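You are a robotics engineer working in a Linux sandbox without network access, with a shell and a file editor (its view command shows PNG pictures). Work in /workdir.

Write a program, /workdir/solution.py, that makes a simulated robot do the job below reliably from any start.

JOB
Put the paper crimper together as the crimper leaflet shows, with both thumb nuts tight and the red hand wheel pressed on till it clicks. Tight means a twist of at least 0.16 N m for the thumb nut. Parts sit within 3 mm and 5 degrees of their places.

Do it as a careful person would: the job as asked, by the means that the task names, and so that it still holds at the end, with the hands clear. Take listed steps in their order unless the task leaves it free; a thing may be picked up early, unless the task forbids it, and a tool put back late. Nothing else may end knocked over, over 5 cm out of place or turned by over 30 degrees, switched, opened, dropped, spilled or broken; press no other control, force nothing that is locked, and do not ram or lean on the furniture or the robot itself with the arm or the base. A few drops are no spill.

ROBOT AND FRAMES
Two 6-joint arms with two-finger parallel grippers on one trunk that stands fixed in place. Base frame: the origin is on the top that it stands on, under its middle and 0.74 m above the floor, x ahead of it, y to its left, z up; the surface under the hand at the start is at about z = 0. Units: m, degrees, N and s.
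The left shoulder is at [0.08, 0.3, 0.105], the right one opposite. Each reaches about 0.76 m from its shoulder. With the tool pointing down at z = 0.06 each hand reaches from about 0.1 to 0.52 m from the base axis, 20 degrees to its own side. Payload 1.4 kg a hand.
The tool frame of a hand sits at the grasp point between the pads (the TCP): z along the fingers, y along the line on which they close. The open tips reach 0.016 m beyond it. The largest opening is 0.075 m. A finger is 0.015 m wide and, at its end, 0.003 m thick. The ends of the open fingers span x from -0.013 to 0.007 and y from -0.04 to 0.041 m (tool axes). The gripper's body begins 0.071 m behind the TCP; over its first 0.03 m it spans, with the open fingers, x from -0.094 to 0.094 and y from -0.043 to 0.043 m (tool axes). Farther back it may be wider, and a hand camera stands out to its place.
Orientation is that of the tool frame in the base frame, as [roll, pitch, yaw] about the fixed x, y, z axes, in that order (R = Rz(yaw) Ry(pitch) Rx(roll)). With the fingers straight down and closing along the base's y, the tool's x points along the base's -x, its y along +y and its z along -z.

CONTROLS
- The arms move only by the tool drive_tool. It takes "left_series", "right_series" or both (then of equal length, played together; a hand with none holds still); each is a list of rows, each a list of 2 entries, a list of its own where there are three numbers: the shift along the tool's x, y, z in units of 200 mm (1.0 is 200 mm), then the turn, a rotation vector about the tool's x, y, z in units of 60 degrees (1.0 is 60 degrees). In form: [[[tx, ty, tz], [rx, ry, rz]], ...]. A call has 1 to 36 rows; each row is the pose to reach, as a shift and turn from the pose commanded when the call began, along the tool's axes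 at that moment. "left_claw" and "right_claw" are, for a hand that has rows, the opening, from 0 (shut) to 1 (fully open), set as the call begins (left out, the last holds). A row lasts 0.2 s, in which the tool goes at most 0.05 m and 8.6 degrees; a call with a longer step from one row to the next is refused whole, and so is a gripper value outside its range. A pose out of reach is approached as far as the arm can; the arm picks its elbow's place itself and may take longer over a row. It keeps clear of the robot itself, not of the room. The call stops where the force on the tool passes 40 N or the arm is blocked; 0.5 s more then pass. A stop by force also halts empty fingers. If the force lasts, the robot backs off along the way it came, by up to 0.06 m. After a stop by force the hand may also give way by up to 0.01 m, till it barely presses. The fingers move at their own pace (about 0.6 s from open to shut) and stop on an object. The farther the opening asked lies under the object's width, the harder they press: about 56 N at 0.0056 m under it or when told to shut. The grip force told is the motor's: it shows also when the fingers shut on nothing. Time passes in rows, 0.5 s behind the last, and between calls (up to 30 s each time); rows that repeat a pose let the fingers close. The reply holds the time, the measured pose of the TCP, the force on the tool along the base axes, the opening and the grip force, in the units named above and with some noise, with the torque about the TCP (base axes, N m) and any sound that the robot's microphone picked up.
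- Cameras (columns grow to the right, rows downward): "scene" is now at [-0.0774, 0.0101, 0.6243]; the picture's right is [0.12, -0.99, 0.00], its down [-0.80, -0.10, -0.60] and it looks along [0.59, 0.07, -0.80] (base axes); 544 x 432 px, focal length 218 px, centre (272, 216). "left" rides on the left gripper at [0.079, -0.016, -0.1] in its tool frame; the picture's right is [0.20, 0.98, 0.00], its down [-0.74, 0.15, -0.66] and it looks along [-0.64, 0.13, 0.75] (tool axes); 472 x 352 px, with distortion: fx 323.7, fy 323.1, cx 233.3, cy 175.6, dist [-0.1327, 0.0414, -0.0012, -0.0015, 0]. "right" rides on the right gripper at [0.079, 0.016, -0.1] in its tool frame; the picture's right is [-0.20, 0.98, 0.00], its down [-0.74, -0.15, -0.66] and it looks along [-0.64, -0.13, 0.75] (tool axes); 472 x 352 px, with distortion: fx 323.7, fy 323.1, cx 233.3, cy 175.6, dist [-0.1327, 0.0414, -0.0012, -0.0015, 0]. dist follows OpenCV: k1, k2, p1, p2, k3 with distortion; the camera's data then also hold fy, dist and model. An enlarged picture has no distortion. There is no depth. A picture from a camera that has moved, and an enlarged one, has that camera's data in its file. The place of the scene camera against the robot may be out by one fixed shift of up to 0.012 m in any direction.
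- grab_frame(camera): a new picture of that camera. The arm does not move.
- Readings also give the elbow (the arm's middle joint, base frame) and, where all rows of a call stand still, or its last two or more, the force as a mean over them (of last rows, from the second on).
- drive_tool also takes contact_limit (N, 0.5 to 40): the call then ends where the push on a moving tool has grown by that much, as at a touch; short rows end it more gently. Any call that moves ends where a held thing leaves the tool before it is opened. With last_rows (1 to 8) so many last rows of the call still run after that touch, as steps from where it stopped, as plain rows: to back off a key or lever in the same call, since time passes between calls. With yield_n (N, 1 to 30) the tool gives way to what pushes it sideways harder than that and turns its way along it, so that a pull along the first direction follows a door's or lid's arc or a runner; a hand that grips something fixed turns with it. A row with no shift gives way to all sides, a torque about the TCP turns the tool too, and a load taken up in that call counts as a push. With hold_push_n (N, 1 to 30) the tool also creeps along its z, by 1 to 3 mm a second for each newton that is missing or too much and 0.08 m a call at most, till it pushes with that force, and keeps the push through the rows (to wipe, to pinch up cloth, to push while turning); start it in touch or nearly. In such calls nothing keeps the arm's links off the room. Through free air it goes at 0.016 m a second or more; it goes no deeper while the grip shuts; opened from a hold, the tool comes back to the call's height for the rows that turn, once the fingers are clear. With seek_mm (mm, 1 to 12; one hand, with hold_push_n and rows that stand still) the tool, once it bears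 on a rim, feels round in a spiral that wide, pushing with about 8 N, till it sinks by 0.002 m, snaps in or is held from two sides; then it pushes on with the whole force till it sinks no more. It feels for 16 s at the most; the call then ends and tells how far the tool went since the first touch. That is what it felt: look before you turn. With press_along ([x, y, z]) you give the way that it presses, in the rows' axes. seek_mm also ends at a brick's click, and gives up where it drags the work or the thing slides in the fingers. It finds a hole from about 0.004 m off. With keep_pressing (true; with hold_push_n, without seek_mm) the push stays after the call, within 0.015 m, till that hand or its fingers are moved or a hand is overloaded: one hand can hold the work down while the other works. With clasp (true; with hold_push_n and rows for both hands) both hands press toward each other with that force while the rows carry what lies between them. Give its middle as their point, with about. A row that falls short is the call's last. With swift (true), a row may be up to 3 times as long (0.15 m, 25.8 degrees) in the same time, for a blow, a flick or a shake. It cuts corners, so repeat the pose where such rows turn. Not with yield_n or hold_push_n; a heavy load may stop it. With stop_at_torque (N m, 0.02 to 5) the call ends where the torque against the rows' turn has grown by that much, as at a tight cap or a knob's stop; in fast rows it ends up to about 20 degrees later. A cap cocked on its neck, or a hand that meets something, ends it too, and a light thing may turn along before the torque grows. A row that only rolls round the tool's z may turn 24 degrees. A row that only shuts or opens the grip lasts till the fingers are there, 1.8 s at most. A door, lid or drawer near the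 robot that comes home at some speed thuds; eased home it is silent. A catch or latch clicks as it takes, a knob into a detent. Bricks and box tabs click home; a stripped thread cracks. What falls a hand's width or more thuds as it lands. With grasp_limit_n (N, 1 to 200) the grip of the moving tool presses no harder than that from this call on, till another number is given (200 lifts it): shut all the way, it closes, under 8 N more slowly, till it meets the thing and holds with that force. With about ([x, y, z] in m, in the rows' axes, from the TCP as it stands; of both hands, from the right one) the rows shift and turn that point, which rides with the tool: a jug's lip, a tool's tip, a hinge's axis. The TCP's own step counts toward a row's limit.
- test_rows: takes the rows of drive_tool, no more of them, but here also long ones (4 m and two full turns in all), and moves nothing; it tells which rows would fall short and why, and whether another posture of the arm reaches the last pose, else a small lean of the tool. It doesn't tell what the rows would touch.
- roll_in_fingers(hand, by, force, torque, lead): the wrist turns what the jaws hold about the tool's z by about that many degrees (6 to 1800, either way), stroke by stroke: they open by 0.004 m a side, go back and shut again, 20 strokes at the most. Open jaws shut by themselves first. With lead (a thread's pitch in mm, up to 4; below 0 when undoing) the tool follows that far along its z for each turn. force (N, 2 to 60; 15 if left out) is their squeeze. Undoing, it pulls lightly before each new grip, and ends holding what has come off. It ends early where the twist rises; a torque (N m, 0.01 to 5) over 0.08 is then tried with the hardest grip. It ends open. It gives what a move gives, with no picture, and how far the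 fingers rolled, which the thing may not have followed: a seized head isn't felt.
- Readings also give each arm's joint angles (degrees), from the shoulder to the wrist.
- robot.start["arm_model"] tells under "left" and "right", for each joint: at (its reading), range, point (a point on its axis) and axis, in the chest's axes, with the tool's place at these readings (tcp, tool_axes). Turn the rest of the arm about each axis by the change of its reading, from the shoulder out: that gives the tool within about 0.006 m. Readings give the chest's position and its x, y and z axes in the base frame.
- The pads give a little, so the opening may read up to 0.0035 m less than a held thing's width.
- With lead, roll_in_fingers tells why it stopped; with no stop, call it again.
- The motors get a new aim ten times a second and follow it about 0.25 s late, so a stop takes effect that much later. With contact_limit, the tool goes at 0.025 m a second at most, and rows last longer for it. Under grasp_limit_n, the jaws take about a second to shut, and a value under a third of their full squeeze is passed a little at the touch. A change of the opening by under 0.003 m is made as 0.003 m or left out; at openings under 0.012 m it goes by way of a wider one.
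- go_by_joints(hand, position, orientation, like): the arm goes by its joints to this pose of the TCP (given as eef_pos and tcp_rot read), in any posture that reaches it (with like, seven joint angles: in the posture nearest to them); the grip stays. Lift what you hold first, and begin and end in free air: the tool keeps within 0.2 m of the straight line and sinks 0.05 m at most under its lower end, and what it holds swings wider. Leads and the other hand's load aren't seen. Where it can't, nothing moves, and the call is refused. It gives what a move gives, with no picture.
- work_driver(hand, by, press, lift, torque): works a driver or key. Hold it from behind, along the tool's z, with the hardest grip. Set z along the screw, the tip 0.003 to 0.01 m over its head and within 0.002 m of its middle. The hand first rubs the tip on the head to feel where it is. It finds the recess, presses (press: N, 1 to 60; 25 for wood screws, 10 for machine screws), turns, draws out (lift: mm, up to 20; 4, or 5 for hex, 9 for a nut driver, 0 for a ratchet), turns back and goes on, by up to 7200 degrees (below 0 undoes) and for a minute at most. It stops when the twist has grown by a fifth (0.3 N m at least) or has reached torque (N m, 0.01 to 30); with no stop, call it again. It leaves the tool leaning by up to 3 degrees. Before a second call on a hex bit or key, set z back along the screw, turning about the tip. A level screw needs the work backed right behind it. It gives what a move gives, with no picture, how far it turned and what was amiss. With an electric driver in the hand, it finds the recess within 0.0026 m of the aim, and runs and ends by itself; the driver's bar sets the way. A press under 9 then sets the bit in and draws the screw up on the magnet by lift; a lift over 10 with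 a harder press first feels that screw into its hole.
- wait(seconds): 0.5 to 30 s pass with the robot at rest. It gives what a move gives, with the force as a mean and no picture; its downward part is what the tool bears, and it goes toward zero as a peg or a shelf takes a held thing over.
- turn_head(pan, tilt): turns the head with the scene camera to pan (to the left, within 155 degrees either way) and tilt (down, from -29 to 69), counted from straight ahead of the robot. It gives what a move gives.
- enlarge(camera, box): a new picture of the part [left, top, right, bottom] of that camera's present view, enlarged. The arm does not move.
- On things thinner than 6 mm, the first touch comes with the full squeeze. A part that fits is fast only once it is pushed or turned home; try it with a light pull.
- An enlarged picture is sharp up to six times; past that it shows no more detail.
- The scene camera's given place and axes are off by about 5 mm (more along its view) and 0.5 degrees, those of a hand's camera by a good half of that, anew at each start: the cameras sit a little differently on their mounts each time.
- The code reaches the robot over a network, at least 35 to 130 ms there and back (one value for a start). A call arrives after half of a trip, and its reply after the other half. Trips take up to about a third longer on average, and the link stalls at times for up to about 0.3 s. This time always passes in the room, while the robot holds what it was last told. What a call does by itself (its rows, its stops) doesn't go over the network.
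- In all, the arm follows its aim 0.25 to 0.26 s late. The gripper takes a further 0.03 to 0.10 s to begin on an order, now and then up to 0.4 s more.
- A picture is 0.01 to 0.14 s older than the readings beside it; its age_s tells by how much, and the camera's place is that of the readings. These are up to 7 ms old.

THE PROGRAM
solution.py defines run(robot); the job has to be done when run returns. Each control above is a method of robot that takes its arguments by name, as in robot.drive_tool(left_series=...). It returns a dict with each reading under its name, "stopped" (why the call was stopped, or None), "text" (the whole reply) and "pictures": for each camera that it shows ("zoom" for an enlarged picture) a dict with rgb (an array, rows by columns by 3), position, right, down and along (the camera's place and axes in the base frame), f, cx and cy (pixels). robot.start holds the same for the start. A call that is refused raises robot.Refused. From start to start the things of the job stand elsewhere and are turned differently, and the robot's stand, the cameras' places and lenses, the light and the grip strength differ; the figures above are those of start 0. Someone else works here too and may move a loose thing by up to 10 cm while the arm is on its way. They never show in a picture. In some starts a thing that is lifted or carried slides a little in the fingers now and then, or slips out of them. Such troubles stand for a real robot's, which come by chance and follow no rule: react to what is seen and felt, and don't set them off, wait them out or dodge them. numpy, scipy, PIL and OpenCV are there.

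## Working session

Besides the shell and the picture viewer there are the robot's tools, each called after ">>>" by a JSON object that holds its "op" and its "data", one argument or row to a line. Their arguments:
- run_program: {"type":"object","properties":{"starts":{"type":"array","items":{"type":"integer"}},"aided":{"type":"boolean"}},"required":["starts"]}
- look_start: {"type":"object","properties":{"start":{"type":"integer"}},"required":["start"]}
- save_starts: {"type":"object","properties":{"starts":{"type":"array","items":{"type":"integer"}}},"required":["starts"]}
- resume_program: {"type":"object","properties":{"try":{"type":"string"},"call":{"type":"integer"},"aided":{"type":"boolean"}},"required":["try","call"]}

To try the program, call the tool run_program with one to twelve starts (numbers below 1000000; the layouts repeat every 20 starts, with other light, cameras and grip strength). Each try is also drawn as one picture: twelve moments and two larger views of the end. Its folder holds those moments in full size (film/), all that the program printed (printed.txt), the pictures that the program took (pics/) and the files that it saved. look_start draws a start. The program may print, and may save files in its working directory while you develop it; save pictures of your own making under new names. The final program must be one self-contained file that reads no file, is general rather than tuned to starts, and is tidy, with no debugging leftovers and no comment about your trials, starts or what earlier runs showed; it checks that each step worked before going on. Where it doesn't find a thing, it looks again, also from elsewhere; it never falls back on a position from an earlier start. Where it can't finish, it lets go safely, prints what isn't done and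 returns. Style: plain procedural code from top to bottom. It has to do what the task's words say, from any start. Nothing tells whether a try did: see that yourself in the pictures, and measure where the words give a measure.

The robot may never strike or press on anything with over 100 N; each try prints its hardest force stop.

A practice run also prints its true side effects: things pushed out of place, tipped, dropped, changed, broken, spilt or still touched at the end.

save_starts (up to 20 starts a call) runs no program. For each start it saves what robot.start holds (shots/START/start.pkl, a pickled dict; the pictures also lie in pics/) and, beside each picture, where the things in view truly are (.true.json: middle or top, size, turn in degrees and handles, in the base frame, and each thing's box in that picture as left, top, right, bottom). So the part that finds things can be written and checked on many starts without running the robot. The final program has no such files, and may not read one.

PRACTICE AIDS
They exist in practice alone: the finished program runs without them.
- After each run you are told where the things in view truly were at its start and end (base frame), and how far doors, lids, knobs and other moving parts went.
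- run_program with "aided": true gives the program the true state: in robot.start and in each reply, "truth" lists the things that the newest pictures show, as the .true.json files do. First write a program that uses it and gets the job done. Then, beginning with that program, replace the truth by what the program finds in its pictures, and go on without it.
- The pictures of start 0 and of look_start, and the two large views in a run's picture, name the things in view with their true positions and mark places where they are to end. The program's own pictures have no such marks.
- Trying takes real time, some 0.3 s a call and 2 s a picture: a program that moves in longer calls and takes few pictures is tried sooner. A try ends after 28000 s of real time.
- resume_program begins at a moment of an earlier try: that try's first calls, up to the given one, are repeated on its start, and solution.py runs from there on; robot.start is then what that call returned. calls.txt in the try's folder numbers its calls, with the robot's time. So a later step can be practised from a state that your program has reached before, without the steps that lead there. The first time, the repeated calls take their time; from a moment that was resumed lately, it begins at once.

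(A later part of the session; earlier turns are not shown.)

```bash
cd /workdir && cat src/30_see.py src/40_kin.py src/50_arm.py
```

```text
# ---------------------------------------------------------------- pictures and fitting shapes to them

CONTRAST = np.array([[0.58, 0.58, 0.58], [1.4, -1.4, 0], [0.8, 0.8, -1.6]], np.float32)


def ramp(x, low, high):
    return np.clip((x - low) / (high - low), 0, 1)


def camera_pose(picture):
    u, _, v = np.linalg.svd(np.c_[picture["right"], picture["down"], picture["along"]])
    return pose(picture["position"], u @ v)


def make_view(picture, node, mat_colour, robot=()):
    """A picture made ready for fitting; robot lists the robot's own shapes that may stand in its way."""
    rgb = cv2.GaussianBlur(picture["rgb"].astype(np.float32), (0, 0), 0.8)
    logs = np.log(rgb + 6)
    chroma = np.dstack([logs[..., 0] - logs[..., 1], logs[..., 2] - logs[..., 1], logs.mean(2)])
    view = Record(rgb=rgb, chroma=chroma, frame=node, f=picture["f"], size=np.array(rgb.shape[1::-1]), robot=list(robot),
                  centre=np.array([picture["cx"], picture["cy"]], float))
    sort_colours(view, mat_colour)
    return view


def sort_colours(view, mat_colour):
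    """Maps of how much each pixel looks like each material, judged against the cutting mat's colour."""
    red, blue, light = np.moveaxis(view.chroma - np.float32(mat_colour), 2, 0)
    warm, teal = ramp(red, 0.07, 0.14), ramp(-red, 0.1, 0.24)
    brass = warm * ramp(-blue - 0.6 * red, 0.1, 0.24)
    crimson = ramp(red + 0.5 * blue, 0.5, 0.68)
    dark = np.maximum(warm * ramp(-light, 0.15, 0.5), 0.5 * (1 - teal) * ramp(-light, 0.7, 1)) * (1 - brass) * (1 - crimson)
    pale = warm * ramp(blue - 0.3 * red, -0.22, -0.14) * ramp(light, -0.5, -0.2) * (1 - crimson)
    view.tints = [teal, (1 - warm) * (1 - teal), warm, pale, brass, crimson, dark]


def pixels(view, points):
    """Where points, given in the camera's frame, appear."""
    return view.centre + view.f * points[..., :2] / np.maximum(points[..., 2:], 1e-3)


def project(view, points):
    return pixels(view, carry(inverse(world(view.frame)), points))


def in_view(view, uv, margin=0):
    return ((uv > margin) & (uv < view.size - margin)).all(-1)


def sample(image, uv, smooth=cv2.INTER_LINEAR):
    uv = (uv - 0.5).astype(np.float32)
    return cv2.remap(image, uv[..., 0], uv[..., 1], smooth, borderMode=cv2.BORDER_REPLICATE)


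def outline(view, thing, others):
    """The thing's visible edge points: in space, in the picture, their outward normals, and which are on its rim."""
    form, node = thing
    camera = world(view.frame)
    T = inverse(camera) @ world(node)
    p = carry(T, form.edges[:, :3])
    along, n1, n2, out = (form.edges[:, k:k + 3] @ T[:3, :3].T for k in (3, 6, 9, 12))
    facing, bend = -(np.stack([n1, n2]) * unit(p)).sum(2), (n1 * n2).sum(1)
    front1, front2 = facing > 0
    uv = pixels(view, p)
    keep = np.where((bend < 0.9) | (bend > 0.9999), facing.max(0) > form.graze, front1 != front2)
    keep &= (p[:, 2] > 0.02) & in_view(view, uv, 4) & (np.abs((unit(p) * along).sum(1)) < 0.97)
    p, along, out, uv, rim = p[keep], along[keep], out[keep], uv[keep], (front1 != front2)[keep]
    across = unit(np.cross(p, along))
    across *= np.where((across * out).sum(1) < 0, -1, 1)[:, None]
    step = across * p[:, 2:] * 3 / view.f
    eye, others = camera[:3, 3], [other for other in others + view.robot if other[0] is not form or other[1] is not node]
    covered = hidden(carry(camera, np.vstack([p - step, p + step]) * 0.985), eye, others).reshape(2, -1).any(0)
    keep = ~covered & ~hidden(carry(camera, p), eye, [thing])
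    rim &= ~hidden(carry(camera, 3 * (p + step)), eye, [thing])
    return Record(view=view, thing=thing, points=p[keep], uv=uv[keep], normal=unit(across[keep, :2]), rim=rim[keep])


def picture_motion(line, nodes):
    """How the outline's points move in the picture as each frame steps along and about its own axes."""
    view, p = line.view, line.points
    to_camera = inverse(world(view.frame))
    rates = np.zeros((len(p), 3, 6 * len(nodes)))
    for k, node in enumerate(nodes):
        sign = rides_on(line.thing[1], node) - rides_on(view.frame, node)
        T = to_camera @ world(node)
        for i in range(3):
            rates[:, :, 6 * k + i] = sign * T[:3, i]
            rates[:, :, 6 * k + 3 + i] = sign * np.cross(T[:3, i], p - T[:3, 3])
    depth = p[:, 2, None, None]
    return view.f * (rates[:, :2] - p[:, :2, None] / depth * rates[:, 2:]) / depth


def edge_peaks(line, reach):
    """Along each normal, the places of colour steps and how well each suits the thing."""
    s = np.arange(-reach - 3, reach + 3.01, 0.5)
    across = line.uv[:, None] + s[None, :, None] * line.normal[:, None]
    sideways = 1.3 * line.normal[:, None, ::-1] * [1, -1]
    colour = sum(sample(line.view.rgb, across + k * sideways, cv2.INTER_CUBIC) for k in (-1, 0, 1)) / 3
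    tint = np.maximum(sample(line.view.tints[line.thing[0].tint], across), line.thing[0].sheen)
    step = np.linalg.norm((colour[:, 6:-4] - colour[:, 4:-6]) @ CONTRAST.T, axis=2)
    a, b, c = step[:, :-2], step[:, 1:-1], step[:, 2:]
    places = s[6:-6] + 0.5 * np.clip(0.5 * (a - c) / np.minimum(a - 2 * b + c, -1e-6), -1, 1)
    strength = np.minimum(b / (colour[:, 6:-6].mean(2) + 25) / 0.12, 1)
    inside, outside = np.maximum(tint[:, :-12], tint[:, 2:-10]), np.minimum(tint[:, 12:], tint[:, 10:-2])
    worth = ((b >= a) & (b > c)) * strength * inside * (1 - 0.6 * outside * line.rim[:, None])
    best = np.argsort(-worth * (1 - 0.3 * np.abs(places) / reach), axis=1)[:, :4]
    return np.take_along_axis(places, best, 1), np.take_along_axis(worth, best, 1)


def spread(shift, tilt):
    """Standard deviations of a frame along (mm) and about (degrees) its own axes."""
    return np.r_[np.broadcast_to(shift, 3) * MM, np.broadcast_to(tilt, 3) * DEG]


def sliding(shift, yaw):
    """The spread of a thing that stays flat on the table."""
    return spread((shift, shift, 0.01), (0.01, 0.01, yaw))


def rough_fit(views, things, others, free):
    """Random search for the poses of the free frames at which the outlines lie on their materials' borders."""
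    nodes, scale = [node for node, _ in free], np.concatenate([sd for _, sd in free])
    random = np.random.default_rng(0)
    mean, cover = np.zeros(len(scale)), np.eye(len(scale))
    lines = [outline(view, thing, others) for view in views for thing in things]
    probes = []
    for line in lines:
        k = np.flatnonzero(line.rim)
        k = k[::len(k) // 150 + 1]
        if len(k):
            probes.append((line, k, picture_motion(line, nodes)[k] * scale))
    for count in (4000, 1500, 1000, 700, 500, 500) if probes else ():
        tries = random.multivariate_normal(mean, cover, count)
        score = -0.3 * (tries ** 2).sum(1)
        for line, k, rates in probes:
            uv = line.uv[k] + np.einsum("nij,tj->tni", rates, tries)
            width = np.clip(0.4 * uv.std(0).mean(), 2.5, 0.004 * line.view.f / line.points[:, 2].mean() + 2)
            tint = cv2.GaussianBlur(line.view.tints[line.thing[0].tint], (0, 0), width / 2)
            contrast = sample(tint, uv - width * line.normal[k]) - sample(tint, uv + width * line.normal[k])
            score += (contrast * in_view(line.view, uv)).sum(1)
        order = np.argsort(-score)[:60]
        weights = 0.93 ** np.arange(60)
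        mean, cover = weights @ tries[order] / weights.sum(), 1.3 * np.cov(tries[order].T, aweights=weights) + 0.1 * cover
    for node, step in zip(nodes, (mean * scale).reshape(-1, 6)):
        node.pose = own_step(node.pose, step)


def fit(views, things, others, free, rough=False, rounds=(9, 5, 3), coarse=None):
    """Corrects the free frames, given as (frame, spread), till the things' edges lie on those in the views.

    The first round uses the coarse views alone, if any are named. Returns the covariance that is left.
    """
    nodes, stiffness = [node for node, _ in free], 1 / np.concatenate([sd for _, sd in free]) ** 2
    before, normal = [node.pose for node in nodes], np.diag(stiffness)
    if rough:
        rough_fit(views, things, others, free)
    for reach in rounds:
        used = coarse if coarse and reach == rounds[0] else views
        lines = [outline(view, thing, others) for view in used for thing in things]
        lines = [line for line in lines if len(line.uv)]
        if not lines:
            break
        places, worth = (np.vstack(x) for x in zip(*(edge_peaks(line, reach) for line in lines)))
        rates = np.vstack([np.einsum("ni,nij->nj", line.normal, picture_motion(line, nodes)) for line in lines])
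        noise = np.concatenate([0.8 + 0.4 * MM * line.view.f / line.points[:, 2] for line in lines])
        moved = np.concatenate([own_gap(T, node.pose) for T, node in zip(before, nodes)])
        step = np.zeros(len(moved))
        for width in np.geomspace(reach / 2, max(reach / 6, 0.8), 7):
            likely = worth * np.exp(-0.5 * ((places - (rates @ step)[:, None]) / width) ** 2)
            total = likely.sum(1) + 1e-9
            weight = total / (total + 0.3) / noise ** 2
            target = (likely * places).sum(1) / total
            normal = rates.T @ (rates * weight[:, None]) + np.diag(stiffness)
            step = np.linalg.solve(normal, rates.T @ (weight * target) - stiffness * moved)
        for node, part in zip(nodes, step.reshape(-1, 6)):
            node.pose = own_step(node.pose, part)
    return np.linalg.inv(normal)


def support(views, things, others):
    """The share of the things' edges that the views bear out, and the number of edge points in sight."""
    found = []
    for line in (outline(view, thing, others) for view in views for thing in things):
        if len(line.uv):
            slack = 1.2 + 0.5 * MM * line.view.f / line.points[:, 2:]
            places, worth = edge_peaks(line, 5)
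            found += list(np.minimum((worth * (np.abs(places) < slack)).max(1) / 0.35, 1))
    return (np.mean(found) if found else 0.0), len(found)


# ---------------------------------------------------------------- the arms' kinematics (angles in radians)

JOINTS = [0, 1, 3, 4, 5, 6]


def chain_of(start, name):
    model, chest = start["arm_model"][name], pose(start["chest position"], np.transpose(start["chest axes"]))
    at, limits, points, axes = (np.array(model[key], float)[JOINTS] for key in ("at", "range", "point", "axis"))
    u, _, v = np.linalg.svd(np.transpose(model["tool_axes"]))
    points, axes = carry(chest, points), unit(axes @ chest[:3, :3].T)
    wrist = points[5] + axes[5] * (axes[5] @ (points[4] - points[5]))
    return Record(at=at * DEG, limits=limits * DEG, points=points, axes=axes, wrist=wrist, tool=chest @ pose(model["tcp"], u @ v))


def forward(chain, q):
    """The tool's pose and the joints' axes and points at these joint angles."""
    T, axes, points = np.eye(4), [], []
    for axis, point, by in zip(chain.axes, chain.points, q - chain.at):
        axes.append(T[:3, :3] @ axis)
        points.append(carry(T, point))
        R = spin(axis * by)
        T = T @ pose(point - R @ point, R)
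    return T @ chain.tool, np.array(axes), np.array(points)


def tool_rates(chain, q):
    """Shift and turn of the tool for a unit turn of each joint."""
    T, axes, points = forward(chain, q)
    return np.vstack([np.cross(axes, T[:3, 3] - points).T, axes.T])


def swing(axis, a, b):
    return np.arctan2(np.linalg.det([axis, a, b]), a @ b - (a @ axis) * (b @ axis))


def joints_for(chain, T):
    """Joint angles that bring the tool to this pose, elbow up, or None where it is too far."""
    (a1, level, _, _, a5, a6), (p1, p2, p3, p4, _, _) = chain.axes, chain.points
    move = T @ inverse(chain.tool)
    q1 = swing(a1, chain.wrist - p1, carry(move, chain.wrist) - p1)
    back = spin(-q1 * a1)
    move = pose(p1 - back @ p1, back) @ move
    R = move[:3, :3]
    pitch = swing(level, np.cross(level, a6), np.cross(level, R @ a6))
    q5 = swing(a5, a6, spin(-pitch * level) @ R @ a6)
    q6 = swing(a6, a5, spin(-q5 * a5) @ spin(-pitch * level) @ R @ a5)
    reach = carry(move, chain.wrist) - spin(pitch * level) @ (chain.wrist - p4) - p2
    upper, fore = p3 - p2, p4 - p3
    bend = (reach @ reach - upper @ upper - fore @ fore) / (2 * np.linalg.norm(upper) * np.linalg.norm(fore))
    if abs(bend) > 1:
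        return None
    q3 = np.arccos(bend) - swing(level, upper, fore)
    q2 = swing(level, upper + spin(q3 * level) @ fore, reach)
    middle = chain.limits.mean(1)
    return (chain.at + [q1, q2, q3, pitch - q2 - q3, q5, q6] - middle + np.pi) % (2 * np.pi) - np.pi + middle


def leeway(chain, q):
    """Degrees to the nearest joint limit."""
    return -90 if q is None else min((q - chain.limits[:, 0]).min(), (chain.limits[:, 1] - q).min()) / DEG


# ---------------------------------------------------------------- where a hand truly is

FULL_OPENING = 75 * MM
PLAY = np.array([0.16, 0, 0, 0, 0.11, 0.08]) * DEG
FRICTION = np.array([0.62, 1.15, 0.9, 0.9, 0.85, 0.77]) * DEG
STIFFNESS = np.array([80, 80, 80, 10, 10, 10])
JERK = np.array([0.15, 0.25, 0.2, 0.15, 0.15, 0.15]) * DEG
WANDER = np.array([0.12, 0.1, 0.1, 0.15, 0.12, 0.15]) * DEG


def read_pose(reading, name):
    return pose(reading[name + "_eef_pos"], Rotation.from_euler("xyz", reading[name + "_tcp_rot"], degrees=True).as_matrix())


def make_arm(start, name):
    """The errors are those of the joints' zeros, of the arm's foot, of the tool and of the joints' passing give."""
    chain, T = chain_of(start, name), read_pose(start, name)
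    tool, q = frame(T), joints_for(chain, T)
    doubt = np.r_[np.array([0.5, 0.5, 0.6, 4, 1.5, 2]) * DEG, spread(15, 0.7), spread(2, 0.4), WANDER]
    arm = Record(name=name, side=1 if name == "left" else -1, chain=chain, tool=tool, q=q, command=T, play=np.zeros(6),
                 lead=np.array([-FRICTION, FRICTION]), errors=np.zeros(24), doubt=np.diag(doubt ** 2), opening=FULL_OPENING,
                 camera=frame(inverse(T) @ camera_pose(start["pictures"][name]), tool), held=None, touching=False,
                 jaws=[frame(pose(s * FULL_OPENING / 2 * Y), tool) for s in SIDES])
    arm.things = list(zip(FINGERS + KNUCKLES, arm.jaws * 2)) + [(PALMS[arm.side], tool), (LENS, arm.camera)]
    return arm


def hand_at(arm, T, opening):
    jaws = [frame(T @ pose(s * opening / 2 * Y)) for s in SIDES]
    return list(zip(FINGERS + KNUCKLES, jaws * 2)) + [(PALMS[arm.side], frame(T)), (LENS, frame(T @ arm.camera.pose))]


def links(arm):
    """Rough shapes of the upper arm and the forearm."""
    _, axes, points = forward(arm.chain, arm.q)
    ways = [unit(points[j + 1] - points[j]) for j in (1, 2)]
    return [(LINK, frame(pose(points[j], np.c_[axes[j], np.cross(way, axes[j]), way]))) for j, way in zip((1, 2), ways)]


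def foot_error(arm):
    return own_step(pose(arm.chain.points[0]), arm.errors[6:12]) @ pose(-arm.chain.points[0])


def joint_error(arm):
    return arm.errors[:6] + arm.errors[18:] + arm.play


def true_pose(arm, q):
    return own_step(foot_error(arm) @ forward(arm.chain, q + joint_error(arm))[0], arm.errors[12:18])


def readings_for(arm, T):
    """The joint readings at which the tool truly has this pose."""
    q = joints_for(arm.chain, inverse(foot_error(arm)) @ T @ inverse(own_step(np.eye(4), arm.errors[12:18])))
    return None if q is None else q - joint_error(arm)


def learn_pose(arm, cover):
    """Kalman step on the arm's errors from the tool's pose as pictures have just corrected it, with its covariance."""
    seen, before = arm.tool.pose, arm.errors
    axes = np.kron(np.eye(2), seen[:3, :3])
    arm.doubt[18:, 18:] += arm.touching * np.diag(4 * WANDER) ** 2
    noise = 3 * axes @ cover[:6, :6] @ axes.T + np.diag(spread(0.08, 0.04) ** 2)
    for _ in range(3):
        T = true_pose(arm, arm.q)
        joints, foot = tool_rates(arm.chain, arm.q + joint_error(arm)), np.eye(6)
        foot[:3, 3:] = np.cross(np.eye(3), T[:3, 3] - arm.chain.points[0]).T
        rates = np.hstack([joints, foot, np.kron(np.eye(2), T[:3, :3]), joints])
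        gain = arm.doubt @ rates.T @ np.linalg.inv(rates @ arm.doubt @ rates.T + noise)
        arm.errors = before + gain @ (gap(T, seen) + rates @ (arm.errors - before))
    arm.doubt = arm.doubt - gain @ rates @ arm.doubt


def take_reading(arm, reading):
    q = joints_for(arm.chain, read_pose(reading, arm.name))
    kept = np.r_[np.ones(18), np.exp(-np.abs(q - arm.q) / (2 * DEG))]
    arm.errors = arm.errors * kept
    arm.doubt = arm.doubt * np.outer(kept, kept) + np.diag(np.r_[np.full(18, 1e-9), WANDER ** 2 * (1.1 - kept[18:] ** 2)])
    arm.play = np.clip(arm.play - (q - arm.q), -PLAY, PLAY)
    arm.q, arm.opening, arm.reading = q, reading[arm.name + "_grip_width"], read_pose(reading, arm.name)
    arm.tool.pose = true_pose(arm, q)
    for s, jaw in zip(SIDES, arm.jaws):
        jaw.pose = pose(s * arm.opening / 2 * Y)


# ---------------------------------------------------------------- moving against the joints' friction

def call(cell, control, **arguments):
    reply = getattr(cell.robot, control)(**arguments)
    if "left_eef_pos" in reply:
        for arm in cell.arms:
            take_reading(arm, reply)
    cell.clicks += any(sound in reply.get("text", "") for sound in ("snap", "click"))
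    return reply


def drive(cell, arm, aims, **options):
    """Sends the commanded poses as rows and keeps track of the command; returns the last reply."""
    for first in range(0, len(aims), 36):
        steps = [own_gap(arm.command, T) for T in aims[first:first + 36]]
        rows = [[list(step[:3] / 0.2), list(step[3:] / DEG / 60)] for step in steps]
        reply = call(cell, "drive_tool", **{arm.name + "_series": rows}, **options)
        arm.command = arm.reading if reply["stopped"] else aims[first:first + 36][-1]
        if reply["stopped"]:
            break
    return reply


def follow(cell, arm, path, pause=0, **options):
    """After so many still rows, leads the joints through the readings, each ahead by its friction, and then slackens."""
    q, lead, way = arm.q, arm.lead.mean(0), np.zeros(6)
    aims = [q + lead] * pause
    for target in path:
        way = np.where(np.abs(target - q) > 0.02 * DEG, np.sign(target - q), way)
        q, lead = target, arm.lead.mean(0) + way * (arm.lead[1] - arm.lead[0]) / 2
        aims.append(q + lead)
    aims += [q + lead] * 3 + [q + arm.lead.mean(0)]
    poses = [arm.command]
    for aim in aims:
        step = gap(poses[-1], forward(arm.chain, aim)[0])
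        count = int(max(np.linalg.norm(step[:3]) / 0.045, np.linalg.norm(step[3:]) / (8 * DEG))) + 1
        poses += [stepped(poses[-1], step * (k + 1) / count) for k in range(count)]
    reply = drive(cell, arm, poses[1:], **options)
    if not (arm.touching or reply["stopped"]):
        short = np.clip(q - arm.q, -0.6 * DEG, 0.6 * DEG) * (way != 0)
        arm.lead += short * np.where(np.outer([-1, 1], way) > 0, 0.6, 0.25)
        arm.lead = np.clip(arm.lead, np.array([-FRICTION, FRICTION]) - DEG, np.array([-FRICTION, FRICTION]) + DEG)
    return reply


def between(arm, q0, q1, pace):
    """Readings from q0 to q1 that start and end softly, at about pace metres a row."""
    length = max(np.abs(q1 - q0).max() * 0.22, np.linalg.norm(gap(true_pose(arm, q0), true_pose(arm, q1))[:3]))
    count = int(1.4 * length / pace) + 1
    return [q0 + (q1 - q0) * (0.5 - 0.5 * np.cos(np.pi * (k + 1) / count)) for k in range(count)]


def slide(cell, arm, T, pace=0.008, **options):
    """Moves the tool in a straight line."""
    start = true_pose(arm, arm.q)
    step = gap(start, T)
    count = int(max(np.linalg.norm(step[:3]), 0.15 * np.linalg.norm(step[3:])) / pace) + 1
    path = [readings_for(arm, stepped(start, step * (k + 1) / count)) for k in range(count)]
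    return follow(cell, arm, [within_limits(arm, q) for q in path if q is not None] or [arm.q], **options)


def within_limits(arm, q):
    return np.clip(q, arm.chain.limits[:, 0] + 2 * DEG, arm.chain.limits[:, 1] - 2 * DEG)


def key_rates(arm, key):
    """How a frame that rides on the tool moves, along its own axes, for a unit turn of each joint."""
    T, rates = true_pose(arm, arm.q), tool_rates(arm.chain, arm.q + joint_error(arm))
    rates[:3] += np.cross(rates[3:].T, T[:3, :3] @ key[:3, 3]).T
    return np.kron(np.eye(2), (T @ key)[:3, :3].T) @ rates


def nudge(cell, arm, key, miss, tolerance):
    """Takes out a small miss with as few joints as will do, since each joint that moves jerks a little."""
    rates, miss, choices = key_rates(arm, key) / tolerance[:, None], miss / tolerance, []
    for bits in range(1, 64):
        used = (bits >> np.arange(6)) % 2 == 1
        A = rates * used
        by = np.linalg.solve(A.T @ A + np.eye(6) / (4 * DEG) ** 2, A.T @ miss)
        choices.append((((miss - A @ by) ** 2).sum() + 0.5 * ((A * JERK) ** 2).sum(), bits, by))
    follow(cell, arm, [within_limits(arm, arm.q + min(choices)[2])])


def settle(cell, arm, key, goal, tolerance, tries=6):
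    """Nudges till, going by the joints' readings, the key frame is at the goal."""
    for _ in range(tries):
        miss = own_gap(true_pose(arm, arm.q) @ key, goal)
        if (np.abs(miss) < tolerance).all():
            break
        nudge(cell, arm, key, miss, tolerance)


def lean(cell, arm, force):
    """Tenses the joints' springs till the tool, where something holds it, bears on that with this force."""
    q0 = joints_for(arm.chain, arm.command)
    q1 = arm.q + arm.lead.mean(0) + tool_rates(arm.chain, arm.q)[:3].T @ force / STIFFNESS
    return drive(cell, arm, [forward(arm.chain, q0 + (q1 - q0) * min(1, k / 6))[0] for k in range(1, 9)])


def claw(arm, opening):
    return {arm.name + "_claw": float(np.clip(opening / FULL_OPENING, 0, 1))}


def set_opening(cell, arm, opening):
    drive(cell, arm, [arm.command] * 3, **claw(arm, opening))
```

```bash
cd /workdir && cat src/55_look.py src/60_find.py src/65_plan.py
```

```text
# ---------------------------------------------------------------- looking

def mat_colour_in(view, guess):
    """The cutting mat's colour: the cluster of pixels next to the guess, or the guess if too little mat shows."""
    colours, found = view.chroma[::3, ::3].reshape(-1, 3), np.array(guess)
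    for _ in range(4):
        near = (np.abs(colours - found) < [0.07, 0.12, 0.6]).all(1)
        if near.mean() < 0.04:
            return np.array(guess)
        found = np.median(colours[near], axis=0)
    return found if (np.abs(found - guess) < [0.1, 0.13, 1]).all() else np.array(guess)


def photo(cell, arm=None, points=None):
    """A view from a hand's camera, or else the scene camera, enlarged so far as still to show the points."""
    name, node = (arm.name, arm.camera) if arm else ("scene", cell.eye)
    lens = cell.lenses[name]
    middle, half = lens.size / 2, lens.size / 2
    if points is not None:
        uv = pixels(lens, carry(inverse(world(node)), points))
        half = lens.size / 2 * np.clip(((uv.max(0) - uv.min(0)) / lens.size).max(), 1 / 6, 1)
        middle = np.clip((uv.max(0) + uv.min(0)) / 2, half, lens.size - half)
    corners = [int(round(v)) for v in np.r_[middle - half, middle + half]]
    picture = call(cell, "enlarge", camera=name, box=corners)["pictures"]["zoom"]
    robot = [thing for other in cell.arms for thing in (other.things[:-1] if other is arm else other.things + links(other))]
    view = make_view(picture, node, cell.mat_colour, robot)
    lens.mat_colour = mat_colour_in(view, lens.mat_colour)
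    sort_colours(view, lens.mat_colour)
    return view


def around(point, radius):
    return np.asarray(point) + radius * np.vstack([np.eye(3), -np.eye(3)])


def find_board(cell, picture):
    """Finds the board in the scene camera's picture and corrects that camera's pose by it."""
    view = make_view(picture, cell.eye, (0, 0, 0))
    grid = np.stack(np.meshgrid(np.arange(0.05, 0.65, 0.004), np.arange(-0.6, 0.6, 0.004), MAT_TOP * MM, indexing="ij"), -1)[:, :, 0]
    colours = sample(view.chroma, project(view, grid))
    greenish = colours[(colours[..., 0] < 0.02) & (colours[..., 0] > -0.3) & (colours[..., 2] > 3.8)]
    cell.mat_colour = np.median(greenish, axis=0)
    sort_colours(view, cell.mat_colour)
    green, best = 1 - 2 * sample(view.tints[WARM], project(view, grid)), (-np.inf,)
    for yaw in range(-24, 25, 3):
        local = np.stack(np.meshgrid(*[np.arange(-80, 81) * 4 * MM] * 2, 0, indexing="ij"), -1)[:, :, 0] @ turn(Z, yaw)
        outside = np.maximum(np.abs(local[..., 0] - 32 * MM) - 125 * MM, np.abs(local[..., 1]) - 274 * MM)
        score = cv2.filter2D(green, -1, np.float32(np.where(outside < 0, 1, 0) - 2 * ((outside > 0) & (outside < 0.02))))
        best = max(best, (score.max(), yaw, tuple(grid.reshape(-1, 3)[score.argmax()] * [1, 1, 0])))
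    cell.board.pose = pose(best[2], turn(Z, best[1]))
    for lens in cell.lenses.values():
        lens.mat_colour = cell.mat_colour
    views = [photo(cell, None, carry(cell.board.pose, form.edges[:, :3] * 1.25)) for form in (MAT, STAND)]
    fit(views, cell.fixture[:2], cell.fixture, [(cell.board, sliding(8, 3))], rough=True)
    for size in (1, 0.3):
        fit(views, cell.fixture, cell.fixture, [(cell.eye, size * spread(8, 0.6))])
    cell.stand.pose, cell.stand.parent = cell.board.pose, None
    return support(views, cell.fixture[:1], cell.fixture)[0] > 0.5


def surroundings(cell):
    return cell.fixture + [part.thing for part in cell.parts if part.known]


def learn_mount(cell, arm):
    """Corrects the hand camera's place on its mount by the open fingers."""
    views = [photo(cell, arm), photo(cell, arm, box(-25, 8, -48, 48, -12, 18) @ arm.tool.pose[:3, :3].T + arm.tool.pose[:3, 3])]
    for view in views:
        view.tints[DARK] = ramp(np.percentile(view.chroma[..., 2], 75) - view.chroma[..., 2], 0.2, 0.5)
    fit(views, arm.things[:2], [], [(arm.camera, spread(3, 0.3))], rough=True)
    return min(support(views, [thing], [])[0] for thing in arm.things[:2]) > 0.5


def locate_hand(cell, arm):
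    """Finds the hand's true pose from the stand and the board, however far off the arm's readings are."""
    views, others = [photo(cell, arm)], surroundings(cell)
    fit(views, cell.fixture[:2], others, [(arm.tool, spread(10, 2.8))], rough=True)
    cover = fit(views, cell.fixture, others, [(arm.tool, spread(2.5, 0.7))])
    share, count = support(views, cell.fixture[:1], others)
    if share > 0.6 and count > 60:
        learn_pose(arm, cover)
    arm.tool.pose = true_pose(arm, arm.q)
    return share > 0.6 and count > 60


def make_cell(robot):
    start, board = robot.start, frame(np.eye(4))
    stand = frame(np.eye(4), board)
    lenses = {name: Record(f=p["f"], centre=np.array([p["cx"], p["cy"]]), size=np.array(p["rgb"].shape[1::-1]))
              for name, p in start["pictures"].items()}
    return Record(robot=robot, board=board, stand=stand, eye=frame(camera_pose(start["pictures"]["scene"])), lenses=lenses,
                  clicks=0, parts=make_parts(), arms=[make_arm(start, name) for name in ("left", "right")],
                  fixture=[(STAND, stand), (MAT, board), (STUDS, stand), (RAILS, board), (PEGS, board)],
                  room=[(RISERS, board), (CHOCKS, board), (BOARD, board), (TABLE, board), (LEAFLET, board),
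                        (TRUNK, frame(np.eye(4)))])


# ---------------------------------------------------------------- finding the loose parts

def plane_grid(xs, ys, z):
    return np.stack(np.meshgrid(xs, ys, z, indexing="ij"), -1)[:, :, 0]


WORK_AREA = plane_grid(np.arange(-200, 168, 2.5), np.arange(-380, 381, 2.5), 20) * MM


def resting(cell, part, axes, place):
    """The part with these axes, lying at this place on the mat or the table."""
    x, y, _ = carry(inverse(cell.board.pose), place) / MM
    floor = MAT_TOP * MM if -93 < x < 157 and abs(y) < 285 else 0
    return pose((place[0], place[1], floor - (part.form.corners @ axes[2]).min()), axes)


def likely_places(cell, view, part, others):
    """Places where the view shows a patch of the part's material that no known thing accounts for."""
    grid, eye = carry(cell.board.pose, WORK_AREA), world(view.frame)[:3, 3]
    uv = project(view, grid)
    beyond = eye + (grid - eye) * (eye[2] - 11 * MM) / (eye[2] - 20 * MM)
    tint = sample(view.tints[part.form.tint], uv) * in_view(view, uv)
    covered = np.zeros(tint.shape, np.uint8)
    covered[tint > 0.05] = hidden(beyond[tint > 0.05], eye, others + view.robot)
    tint *= 1 - cv2.dilate(covered, np.ones((3, 3)))
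    width = 0.25 * np.sort(np.ptp(part.form.corners, axis=0))[1] / (2.5 * MM)
    patch = cv2.GaussianBlur(tint, (0, 0), width) - 0.7 * cv2.GaussianBlur(tint, (0, 0), 3 * width)
    places = []
    while patch.max() > 0.12 and len(places) < 12:
        places.append(grid.reshape(-1, 3)[patch.argmax()])
        patch[np.linalg.norm(grid - places[-1], axis=2) < max(0.02, 0.5 * part.radius)] = 0
    return places


def likely_poses(cell, view, part, place, rest):
    """Poses of that rest near the place, with how well the outline of each fits the part's material; best first."""
    eye, found = world(view.frame)[:3, 3], []
    width = max(1.8 * MM * view.f / np.linalg.norm(place - eye), 1.5)
    tint = cv2.GaussianBlur(view.tints[part.form.tint], (0, 0), width / 2)
    reach = max(0.012, 0.45 * part.radius)
    shifts = plane_grid(*[np.arange(-reach, reach, 2 * MM)] * 2, 0).reshape(-1, 3)
    for yaw in np.arange(0, 1 if abs(rest[2] @ part.round_about) > 0.9 else 360, min(12, 0.4 / part.radius)):
        T = resting(cell, part, turn(Z, yaw) @ rest, place)
        T[:3, 3] = eye + (place - eye) * (T[2, 3] - eye[2]) / (place[2] - eye[2])
        line = outline(view, (part.form, frame(T)), [])
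        k = np.flatnonzero(line.rim)
        k = k[::len(k) // 90 + 1]
        if len(k) > 10:
            uv = line.uv[k] + (project(view, T[:3, 3] + shifts) - project(view, T[:3, 3]))[:, None]
            score = (sample(tint, uv - width * line.normal[k]) - sample(tint, uv + width * line.normal[k])).mean(1)
            found.append((score.max(), shifted(T, shifts[score.argmax()])))
    return sorted(found, key=lambda item: -item[0])


def looseness(part, shift, tilt):
    """A part's spread. A turn about its own axis shows only on the lobed wheel; for the others it is left out."""
    return spread(shift, np.where(part.round_about, 7 if part.form is WHEEL else 1e-4, tilt))


def set_down(cell, part, eye):
    """Shifts the part a little along the line of sight, so that it just bears on what is under it."""
    way, things = unit(part.frame.pose[:3, 3] - eye), obstacles(cell, part)
    shifts = np.arange(-12, 8.1, 1) * MM
    costs = [(by / 5) ** 2 + distance([(part.form, frame(shifted(part.frame.pose, by * way)))], things) ** 2 for by in shifts]
    part.frame.pose = shifted(part.frame.pose, shifts[np.argmin(costs)] * way)


def best_pose(cell, view, part, place, others):
    """Fits the most likely distinct poses of each rest and leaves the part at the best one; returns its support."""
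    best = (0, part.frame.pose)
    for k, rest in enumerate(part.rests):
        tried = []
        for _, T in likely_poses(cell, view, part, place, rest):
            if len(tried) < 3 and not any(np.abs(gap(T @ S, old)[3:]).max() < 20 * DEG for old in tried for S in part.twins):
                tried.append(T)
                level = frame(pose(T[:3, 3]))
                flat = (level, spread(4, (0.2, 0.2, 0.01 if abs(rest[2] @ part.round_about) > 0.9 else 7)))
                part.frame.pose, part.frame.parent = pose(axes=T[:3, :3]), level
                for free, doubt in ((flat, 0), ((part.frame, looseness(part, 3, 7)), 0.06)):
                    fit([view], [part.thing], others, [free], rounds=(12, 8, 5, 3))
                    part.frame.pose, part.frame.parent = world(part.frame), None
                    share, count = support([view], [part.thing], others)
                    score = share * min(count / 30, 1) - 0.03 * (k > 0) - doubt
                    best = max(best, (score, part.frame.pose), key=lambda item: item[0])
    part.frame.pose = best[1]
    return best[0]


def face_by_bore(view, wheel, others):
    """The wheel's outline is the same either way round; its bore faces the camera only if the view shows it there."""
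    T = wheel.frame.pose
    facing = T[:3, 1] @ unit(world(view.frame)[:3, 3] - T[:3, 3])
    toward, away = [T, T @ pose(axes=turn(Z, 180))][::1 if facing > 0 else -1]
    if abs(facing) < 0.3:
        wheel.frame.pose = toward if toward[1, 1] > 0 else away
    else:
        share, count = support([view], [(BORE, frame(toward))], [thing for thing in others if thing is not wheel.thing])
        wheel.frame.pose = T if count < 12 else toward if share > 0.6 else away


def search(cell, part, view, arm=None):
    """Looks for the part in a wide view, then in enlarged ones; sets and tells whether it is known."""
    part.known = False
    others = surroundings(cell)
    places = [max((item for rest in part.rests for item in likely_poses(cell, view, part, place, rest)),
                  key=lambda item: item[0], default=(0, None)) for place in likely_places(cell, view, part, others)]
    for score, T in sorted(places, key=lambda item: -item[0])[:3]:
        if score > 0.15 and not part.known:
            close = photo(cell, arm, around(T[:3, 3], 1.4 * part.radius + 0.01))
            if best_pose(cell, close, part, T[:3, 3], others) > 0.65:
                set_down(cell, part, world(close.frame)[:3, 3])
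                part.known = True
                if part.form is WHEEL:
                    face_by_bore(close, part, others)
    return part.known


def survey(cell, wanted):
    """Brings the loose parts' poses up to date with the scene camera, and searches for the wanted ones that are missing."""
    wide = photo(cell, None, carry(cell.board.pose, WORK_AREA.reshape(-1, 3)))
    close = photo(cell, None, carry(cell.stand.pose, STAND.corners * 1.2))
    fit([wide, close], cell.fixture, surroundings(cell), [(cell.board, sliding(1, 0.3)), (cell.stand, sliding(2, 1.5))])
    for part in cell.parts:
        if part.known and not part.placed:
            before, (share, count) = part.frame.pose, support([wide], [part.thing], surroundings(cell))
            if share < 0.6 and count > 15 and not search(cell, part, wide):
                part.frame.pose, part.known = before, True
    for part in wanted:
        if not part.known:
            search(cell, part, wide)


# ---------------------------------------------------------------- planning grips

HOVER, GAP = 40 * MM, 4 * MM


def obstacles(cell, without=None):
    return cell.room + [thing for thing in surroundings(cell) if without is None or thing is not without.thing]


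def hand_clearance(arm, T, opening, things):
    """The gap round the fingers, or round the bulky rest of the hand less a margin for its rough shape."""
    hand = hand_at(arm, T, opening)
    return min(distance(hand[:2], things), distance(hand[2:], things) - 4 * MM)


def make_route(poses, pitches, fuss, doubt=0):
    """Poses that a part is to pass; fuss weighs the hand's pitch, and doubt (mm) widens the margins.

    The ways found to hold the part there are remembered.
    """
    return Record(poses=poses, pitches=pitches, fuss=fuss, doubt=doubt, reached={}, cleared={})


def lift_route(T, doubt=0):
    return make_route([shifted(T, share * HOVER * Z) for share in (0, 0.35, 1)], (-52, 15, 65), 0.3, doubt)


def seat_of(cell, step, height=0.0):
    """The part's pose at this height before its seat."""
    return cell.stand.pose @ pose(step.seat - height * step.way) @ step.twin


def route_of(cell, step):
    """The part's way to its seat; a nut is also turned there, both ways."""
    poses = [seat_of(cell, step, height) for height in (0, step.entry / 2, step.entry + GAP, step.entry + 0.02)]
    turns = (25, -70) if step.name == "thumb nut" else ()
    return make_route(poses + [poses[0] @ pose(axes=turn(Z, by)) for by in turns], step.pitches, 1)


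def hold_cost(arm, route, hold):
    """How awkward it is to follow the route with the tool at this pose on the part."""
    T, (least, best, most) = route.poses[0] @ hold, route.pitches
    pitch, slack = np.arctan2(-T[2, 0], -T[2, 2]) / DEG, 90
    if abs(T[2, 1]) > 0.7 or not least - 1 < pitch < most + 1:
        return np.inf
    for P in route.poses:
        slack = min(slack, leeway(arm.chain, readings_for(arm, P @ hold)))
        if slack < 3 + 2 * route.doubt:
            return np.inf
    return ((max(0, 15 - slack) / 6) ** 2 + (T[2, 1] / 0.25) ** 2 + route.fuss * ((pitch - best) / 18) ** 2
            + 4 * np.linalg.norm(T[:3, 3] - arm.chain.points[0]))


def reached(arm, part, grip, route):
    """The part's twins, cheapest first, with which the arm follows the route in this grip."""
    if (arm.name, id(grip)) not in route.reached:
        ways = [(hold_cost(arm, route, S @ grip.pose), S) for S in part.twins]
        route.reached[arm.name, id(grip)] = sorted([way for way in ways if way[0] < np.inf], key=lambda way: way[0])
    return route.reached[arm.name, id(grip)]


def cleared(arm, part, grip, route, things):
    """The first of those twins, with the widest opening, at which the hand touches nothing."""
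    ways = (Record(cost=cost + extra, twin=S, opening=grip.width + spare)
            for cost, S in reached(arm, part, grip, route) for extra, spare in enumerate((0.016, 0.011, 0.007))
            if all(hand_clearance(arm, T @ S @ grip.pose, grip.width + spare, things) > (1 + route.doubt) * MM
                   for T in route.poses))
    if (arm.name, id(grip)) not in route.cleared:
        route.cleared[arm.name, id(grip)] = next(ways, None)
    return route.cleared[arm.name, id(grip)]


def plan(cell, part, start, goal):
    """The best arm and grip to take the part on the start route and lay it down on the goal route, or None."""
    things, options, best = obstacles(cell, part), [], None
    routes = sorted([start, goal], key=lambda route: np.ptp(route.pitches))
    for arm in cell.arms:
        for grip in part.grips:
            if all(route.cleared.get((arm.name, id(grip)), True) and reached(arm, part, grip, route) for route in routes):
                options.append((grip.cost + sum(reached(arm, part, grip, route)[0][0] for route in routes), arm, grip))
    for least, arm, grip in sorted(options, key=lambda option: option[0]):
        if best and least >= best.cost:
            break
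        take = cleared(arm, part, grip, start, things)
        put = take and cleared(arm, part, grip, goal, things)
        if put and (not best or grip.cost + take.cost + put.cost < best.cost):
            best = Record(cost=grip.cost + take.cost + put.cost, part=part, arm=arm, grip=grip, take=take, put=put,
                          start=start.poses[0], goal=goal.poses[0])
    return best


def free_spots(cell, part):
    """Open places on the mat or the table that the scene camera sees, the handiest first."""
    things = obstacles(cell, part)
    disc = plane_grid(*[np.arange(-90, 91, 4) * MM] * 2, 13 * MM).reshape(-1, 3)
    disc = disc[np.linalg.norm(disc[:, :2], axis=1) < part.radius + 6 * MM]
    spots = []
    for place in carry(cell.board.pose, plane_grid(np.arange(-170, 131, 20), np.arange(-240, 241, 20), 0).reshape(-1, 3) * MM):
        points = place + disc
        on_mat = depth_outside(points * [1, 1, 0.2], [(BOARD, cell.board)]) < 0
        if on_mat.all() == on_mat.any() and depth_outside(points, things).min() > 0:
            if not hidden(points, cell.eye.pose[:3, 3], things).any():
                room = min(depth_outside(place + (disc - disc.mean(0)) * 2 + 0.03 * Z, things).min(), 0.01)
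                spots.append((0.2 * (not on_mat.any()) + abs(place[1]) + abs(place[0] - 0.3) - 10 * room, place))
    chosen = []
    for _, place in sorted(spots, key=lambda spot: spot[0]):
        if all(np.linalg.norm(place - other) > 0.075 for other in chosen):
            chosen.append(place)
    return chosen[:12]


def stages_of(cell, part, count):
    """Routes to lay the part down by: upright or so little tilted that it rights itself, and then on its side."""
    spots = free_spots(cell, part) if count else []
    upright = [np.eye(3)] + [turn(X, 11)] * (len(part.rests) > 1)
    return [[lift_route(resting(cell, part, turn(Z, yaw) @ rest, place), 1.5) for place in spots for rest in rests
             for yaw in range(0, 1 if abs(rest[2] @ part.round_about) > 0.99 else 360, 30)]
            for rests in (upright, part.rests[1:2])[:count]]


def first_move(cell, part, start, goal, stages):
    """The first move on the way to the goal by one of each list of stages, or None."""
    if not stages:
        return plan(cell, part, start, goal)
    found = []
    for rank, stage in enumerate(stages[-1]):
        way = plan(cell, part, start, stage)
        onward = way and first_move(cell, part, stage, goal, stages[:-1])
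        if onward:
            way.cost += onward.cost + 0.02 * rank
            found.append(way)
        if len(found) >= 12 / len(stages) ** 3:
            break
    return min(found, key=lambda way: way.cost, default=None)


def choose(cell, step, parts):
    """The best move for one of these like parts: straight to the seat, or else to a handier pose on the table."""
    starts = [lift_route(world(part.frame)) for part in parts]
    for count in range(3):
        ways = [first_move(cell, part, start, route_of(cell, step), stages_of(cell, part, count))
                for part, start in zip(parts, starts)]
        if any(ways):
            best = min(filter(None, ways), key=lambda way: way.cost)
            best.direct = count == 0
            return best
    return None


# ---------------------------------------------------------------- travelling

def other_arm(cell, arm):
    return next(other for other in cell.arms if other is not arm)


def way_clearance(cell, arm, path):
    """The gap round the hand and what it holds at each of the readings."""
    things = obstacles(cell, arm.held) + other_arm(cell, arm).things
    for q in path:
        T = true_pose(arm, q)
        load = [(arm.held.form, frame(T @ arm.held.frame.pose))] if arm.held else []
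        yield distance(hand_at(arm, T, arm.opening) + load, things)


def arch(arm, q0, q1, height, pace):
    """Readings from q0 to q1, with the shoulder raised on the way so far as to keep the tool at this height."""
    path, span = [], np.abs(q1 - q0).max() + 1e-9
    for q in between(arm, q0, q1, pace):
        place, share = true_pose(arm, q)[:3, 3], np.abs(q - q0).max() / span
        rise = max(height - place[2], 0) * min(1, 4 * share, 4 * (1 - share))
        path.append(within_limits(arm, q - np.eye(6)[1] * rise / max(np.linalg.norm((place - arm.chain.points[0])[:2]), 0.2)))
    return path


def travel(cell, arm, goal, **options):
    """Takes the tool to the goal by the lowest way that keeps clear: up, across and down."""
    start, end = true_pose(arm, arm.q), readings_for(arm, goal)
    if end is None:
        return False
    ends = [arm.q, within_limits(arm, end)]
    needed, best = [min(room, 0.015) - 2 * MM for room in way_clearance(cell, arm, ends)], (-np.inf, None)
    for height in (0, 0.08, 0.11, 0.14, 0.17, 0.2, 0.24):
        legs = [[readings_for(arm, shifted(T, rise * Z)) for rise in np.arange(height - T[2, 3], 0, -0.015)[::-1]]
                for T in (start, goal)]
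        up, down = ([q] + [within_limits(arm, p) for p in leg if p is not None] for q, leg in zip(ends, legs))
        fine, path = (up[1:] + arch(arm, up[-1], down[-1], height, pace) + down[-2::-1] for pace in (0.015, 0.032))
        places = np.array([true_pose(arm, q)[:3, 3] for q in fine])
        limit = np.minimum(0.015, np.min([n + 0.15 * np.linalg.norm(places - T[:3, 3], axis=1)
                                          for n, T in zip(needed, (start, goal))], axis=0))
        worst = min(room - least for room, least in zip(way_clearance(cell, arm, fine), limit))
        best = max(best, (worst, path), key=lambda item: item[0])
        if worst >= 0:
            break
    return best[0] > -0.008 and not follow(cell, arm, best[1], **options)["stopped"]


def park(cell, arm):
    goal = pose((0.28, 0.42 * arm.side, 0.15), hand_axes(25 * arm.side, 15))
    if np.linalg.norm(gap(arm.tool.pose, goal)[:3]) > 0.03:
        travel(cell, arm, goal)
```

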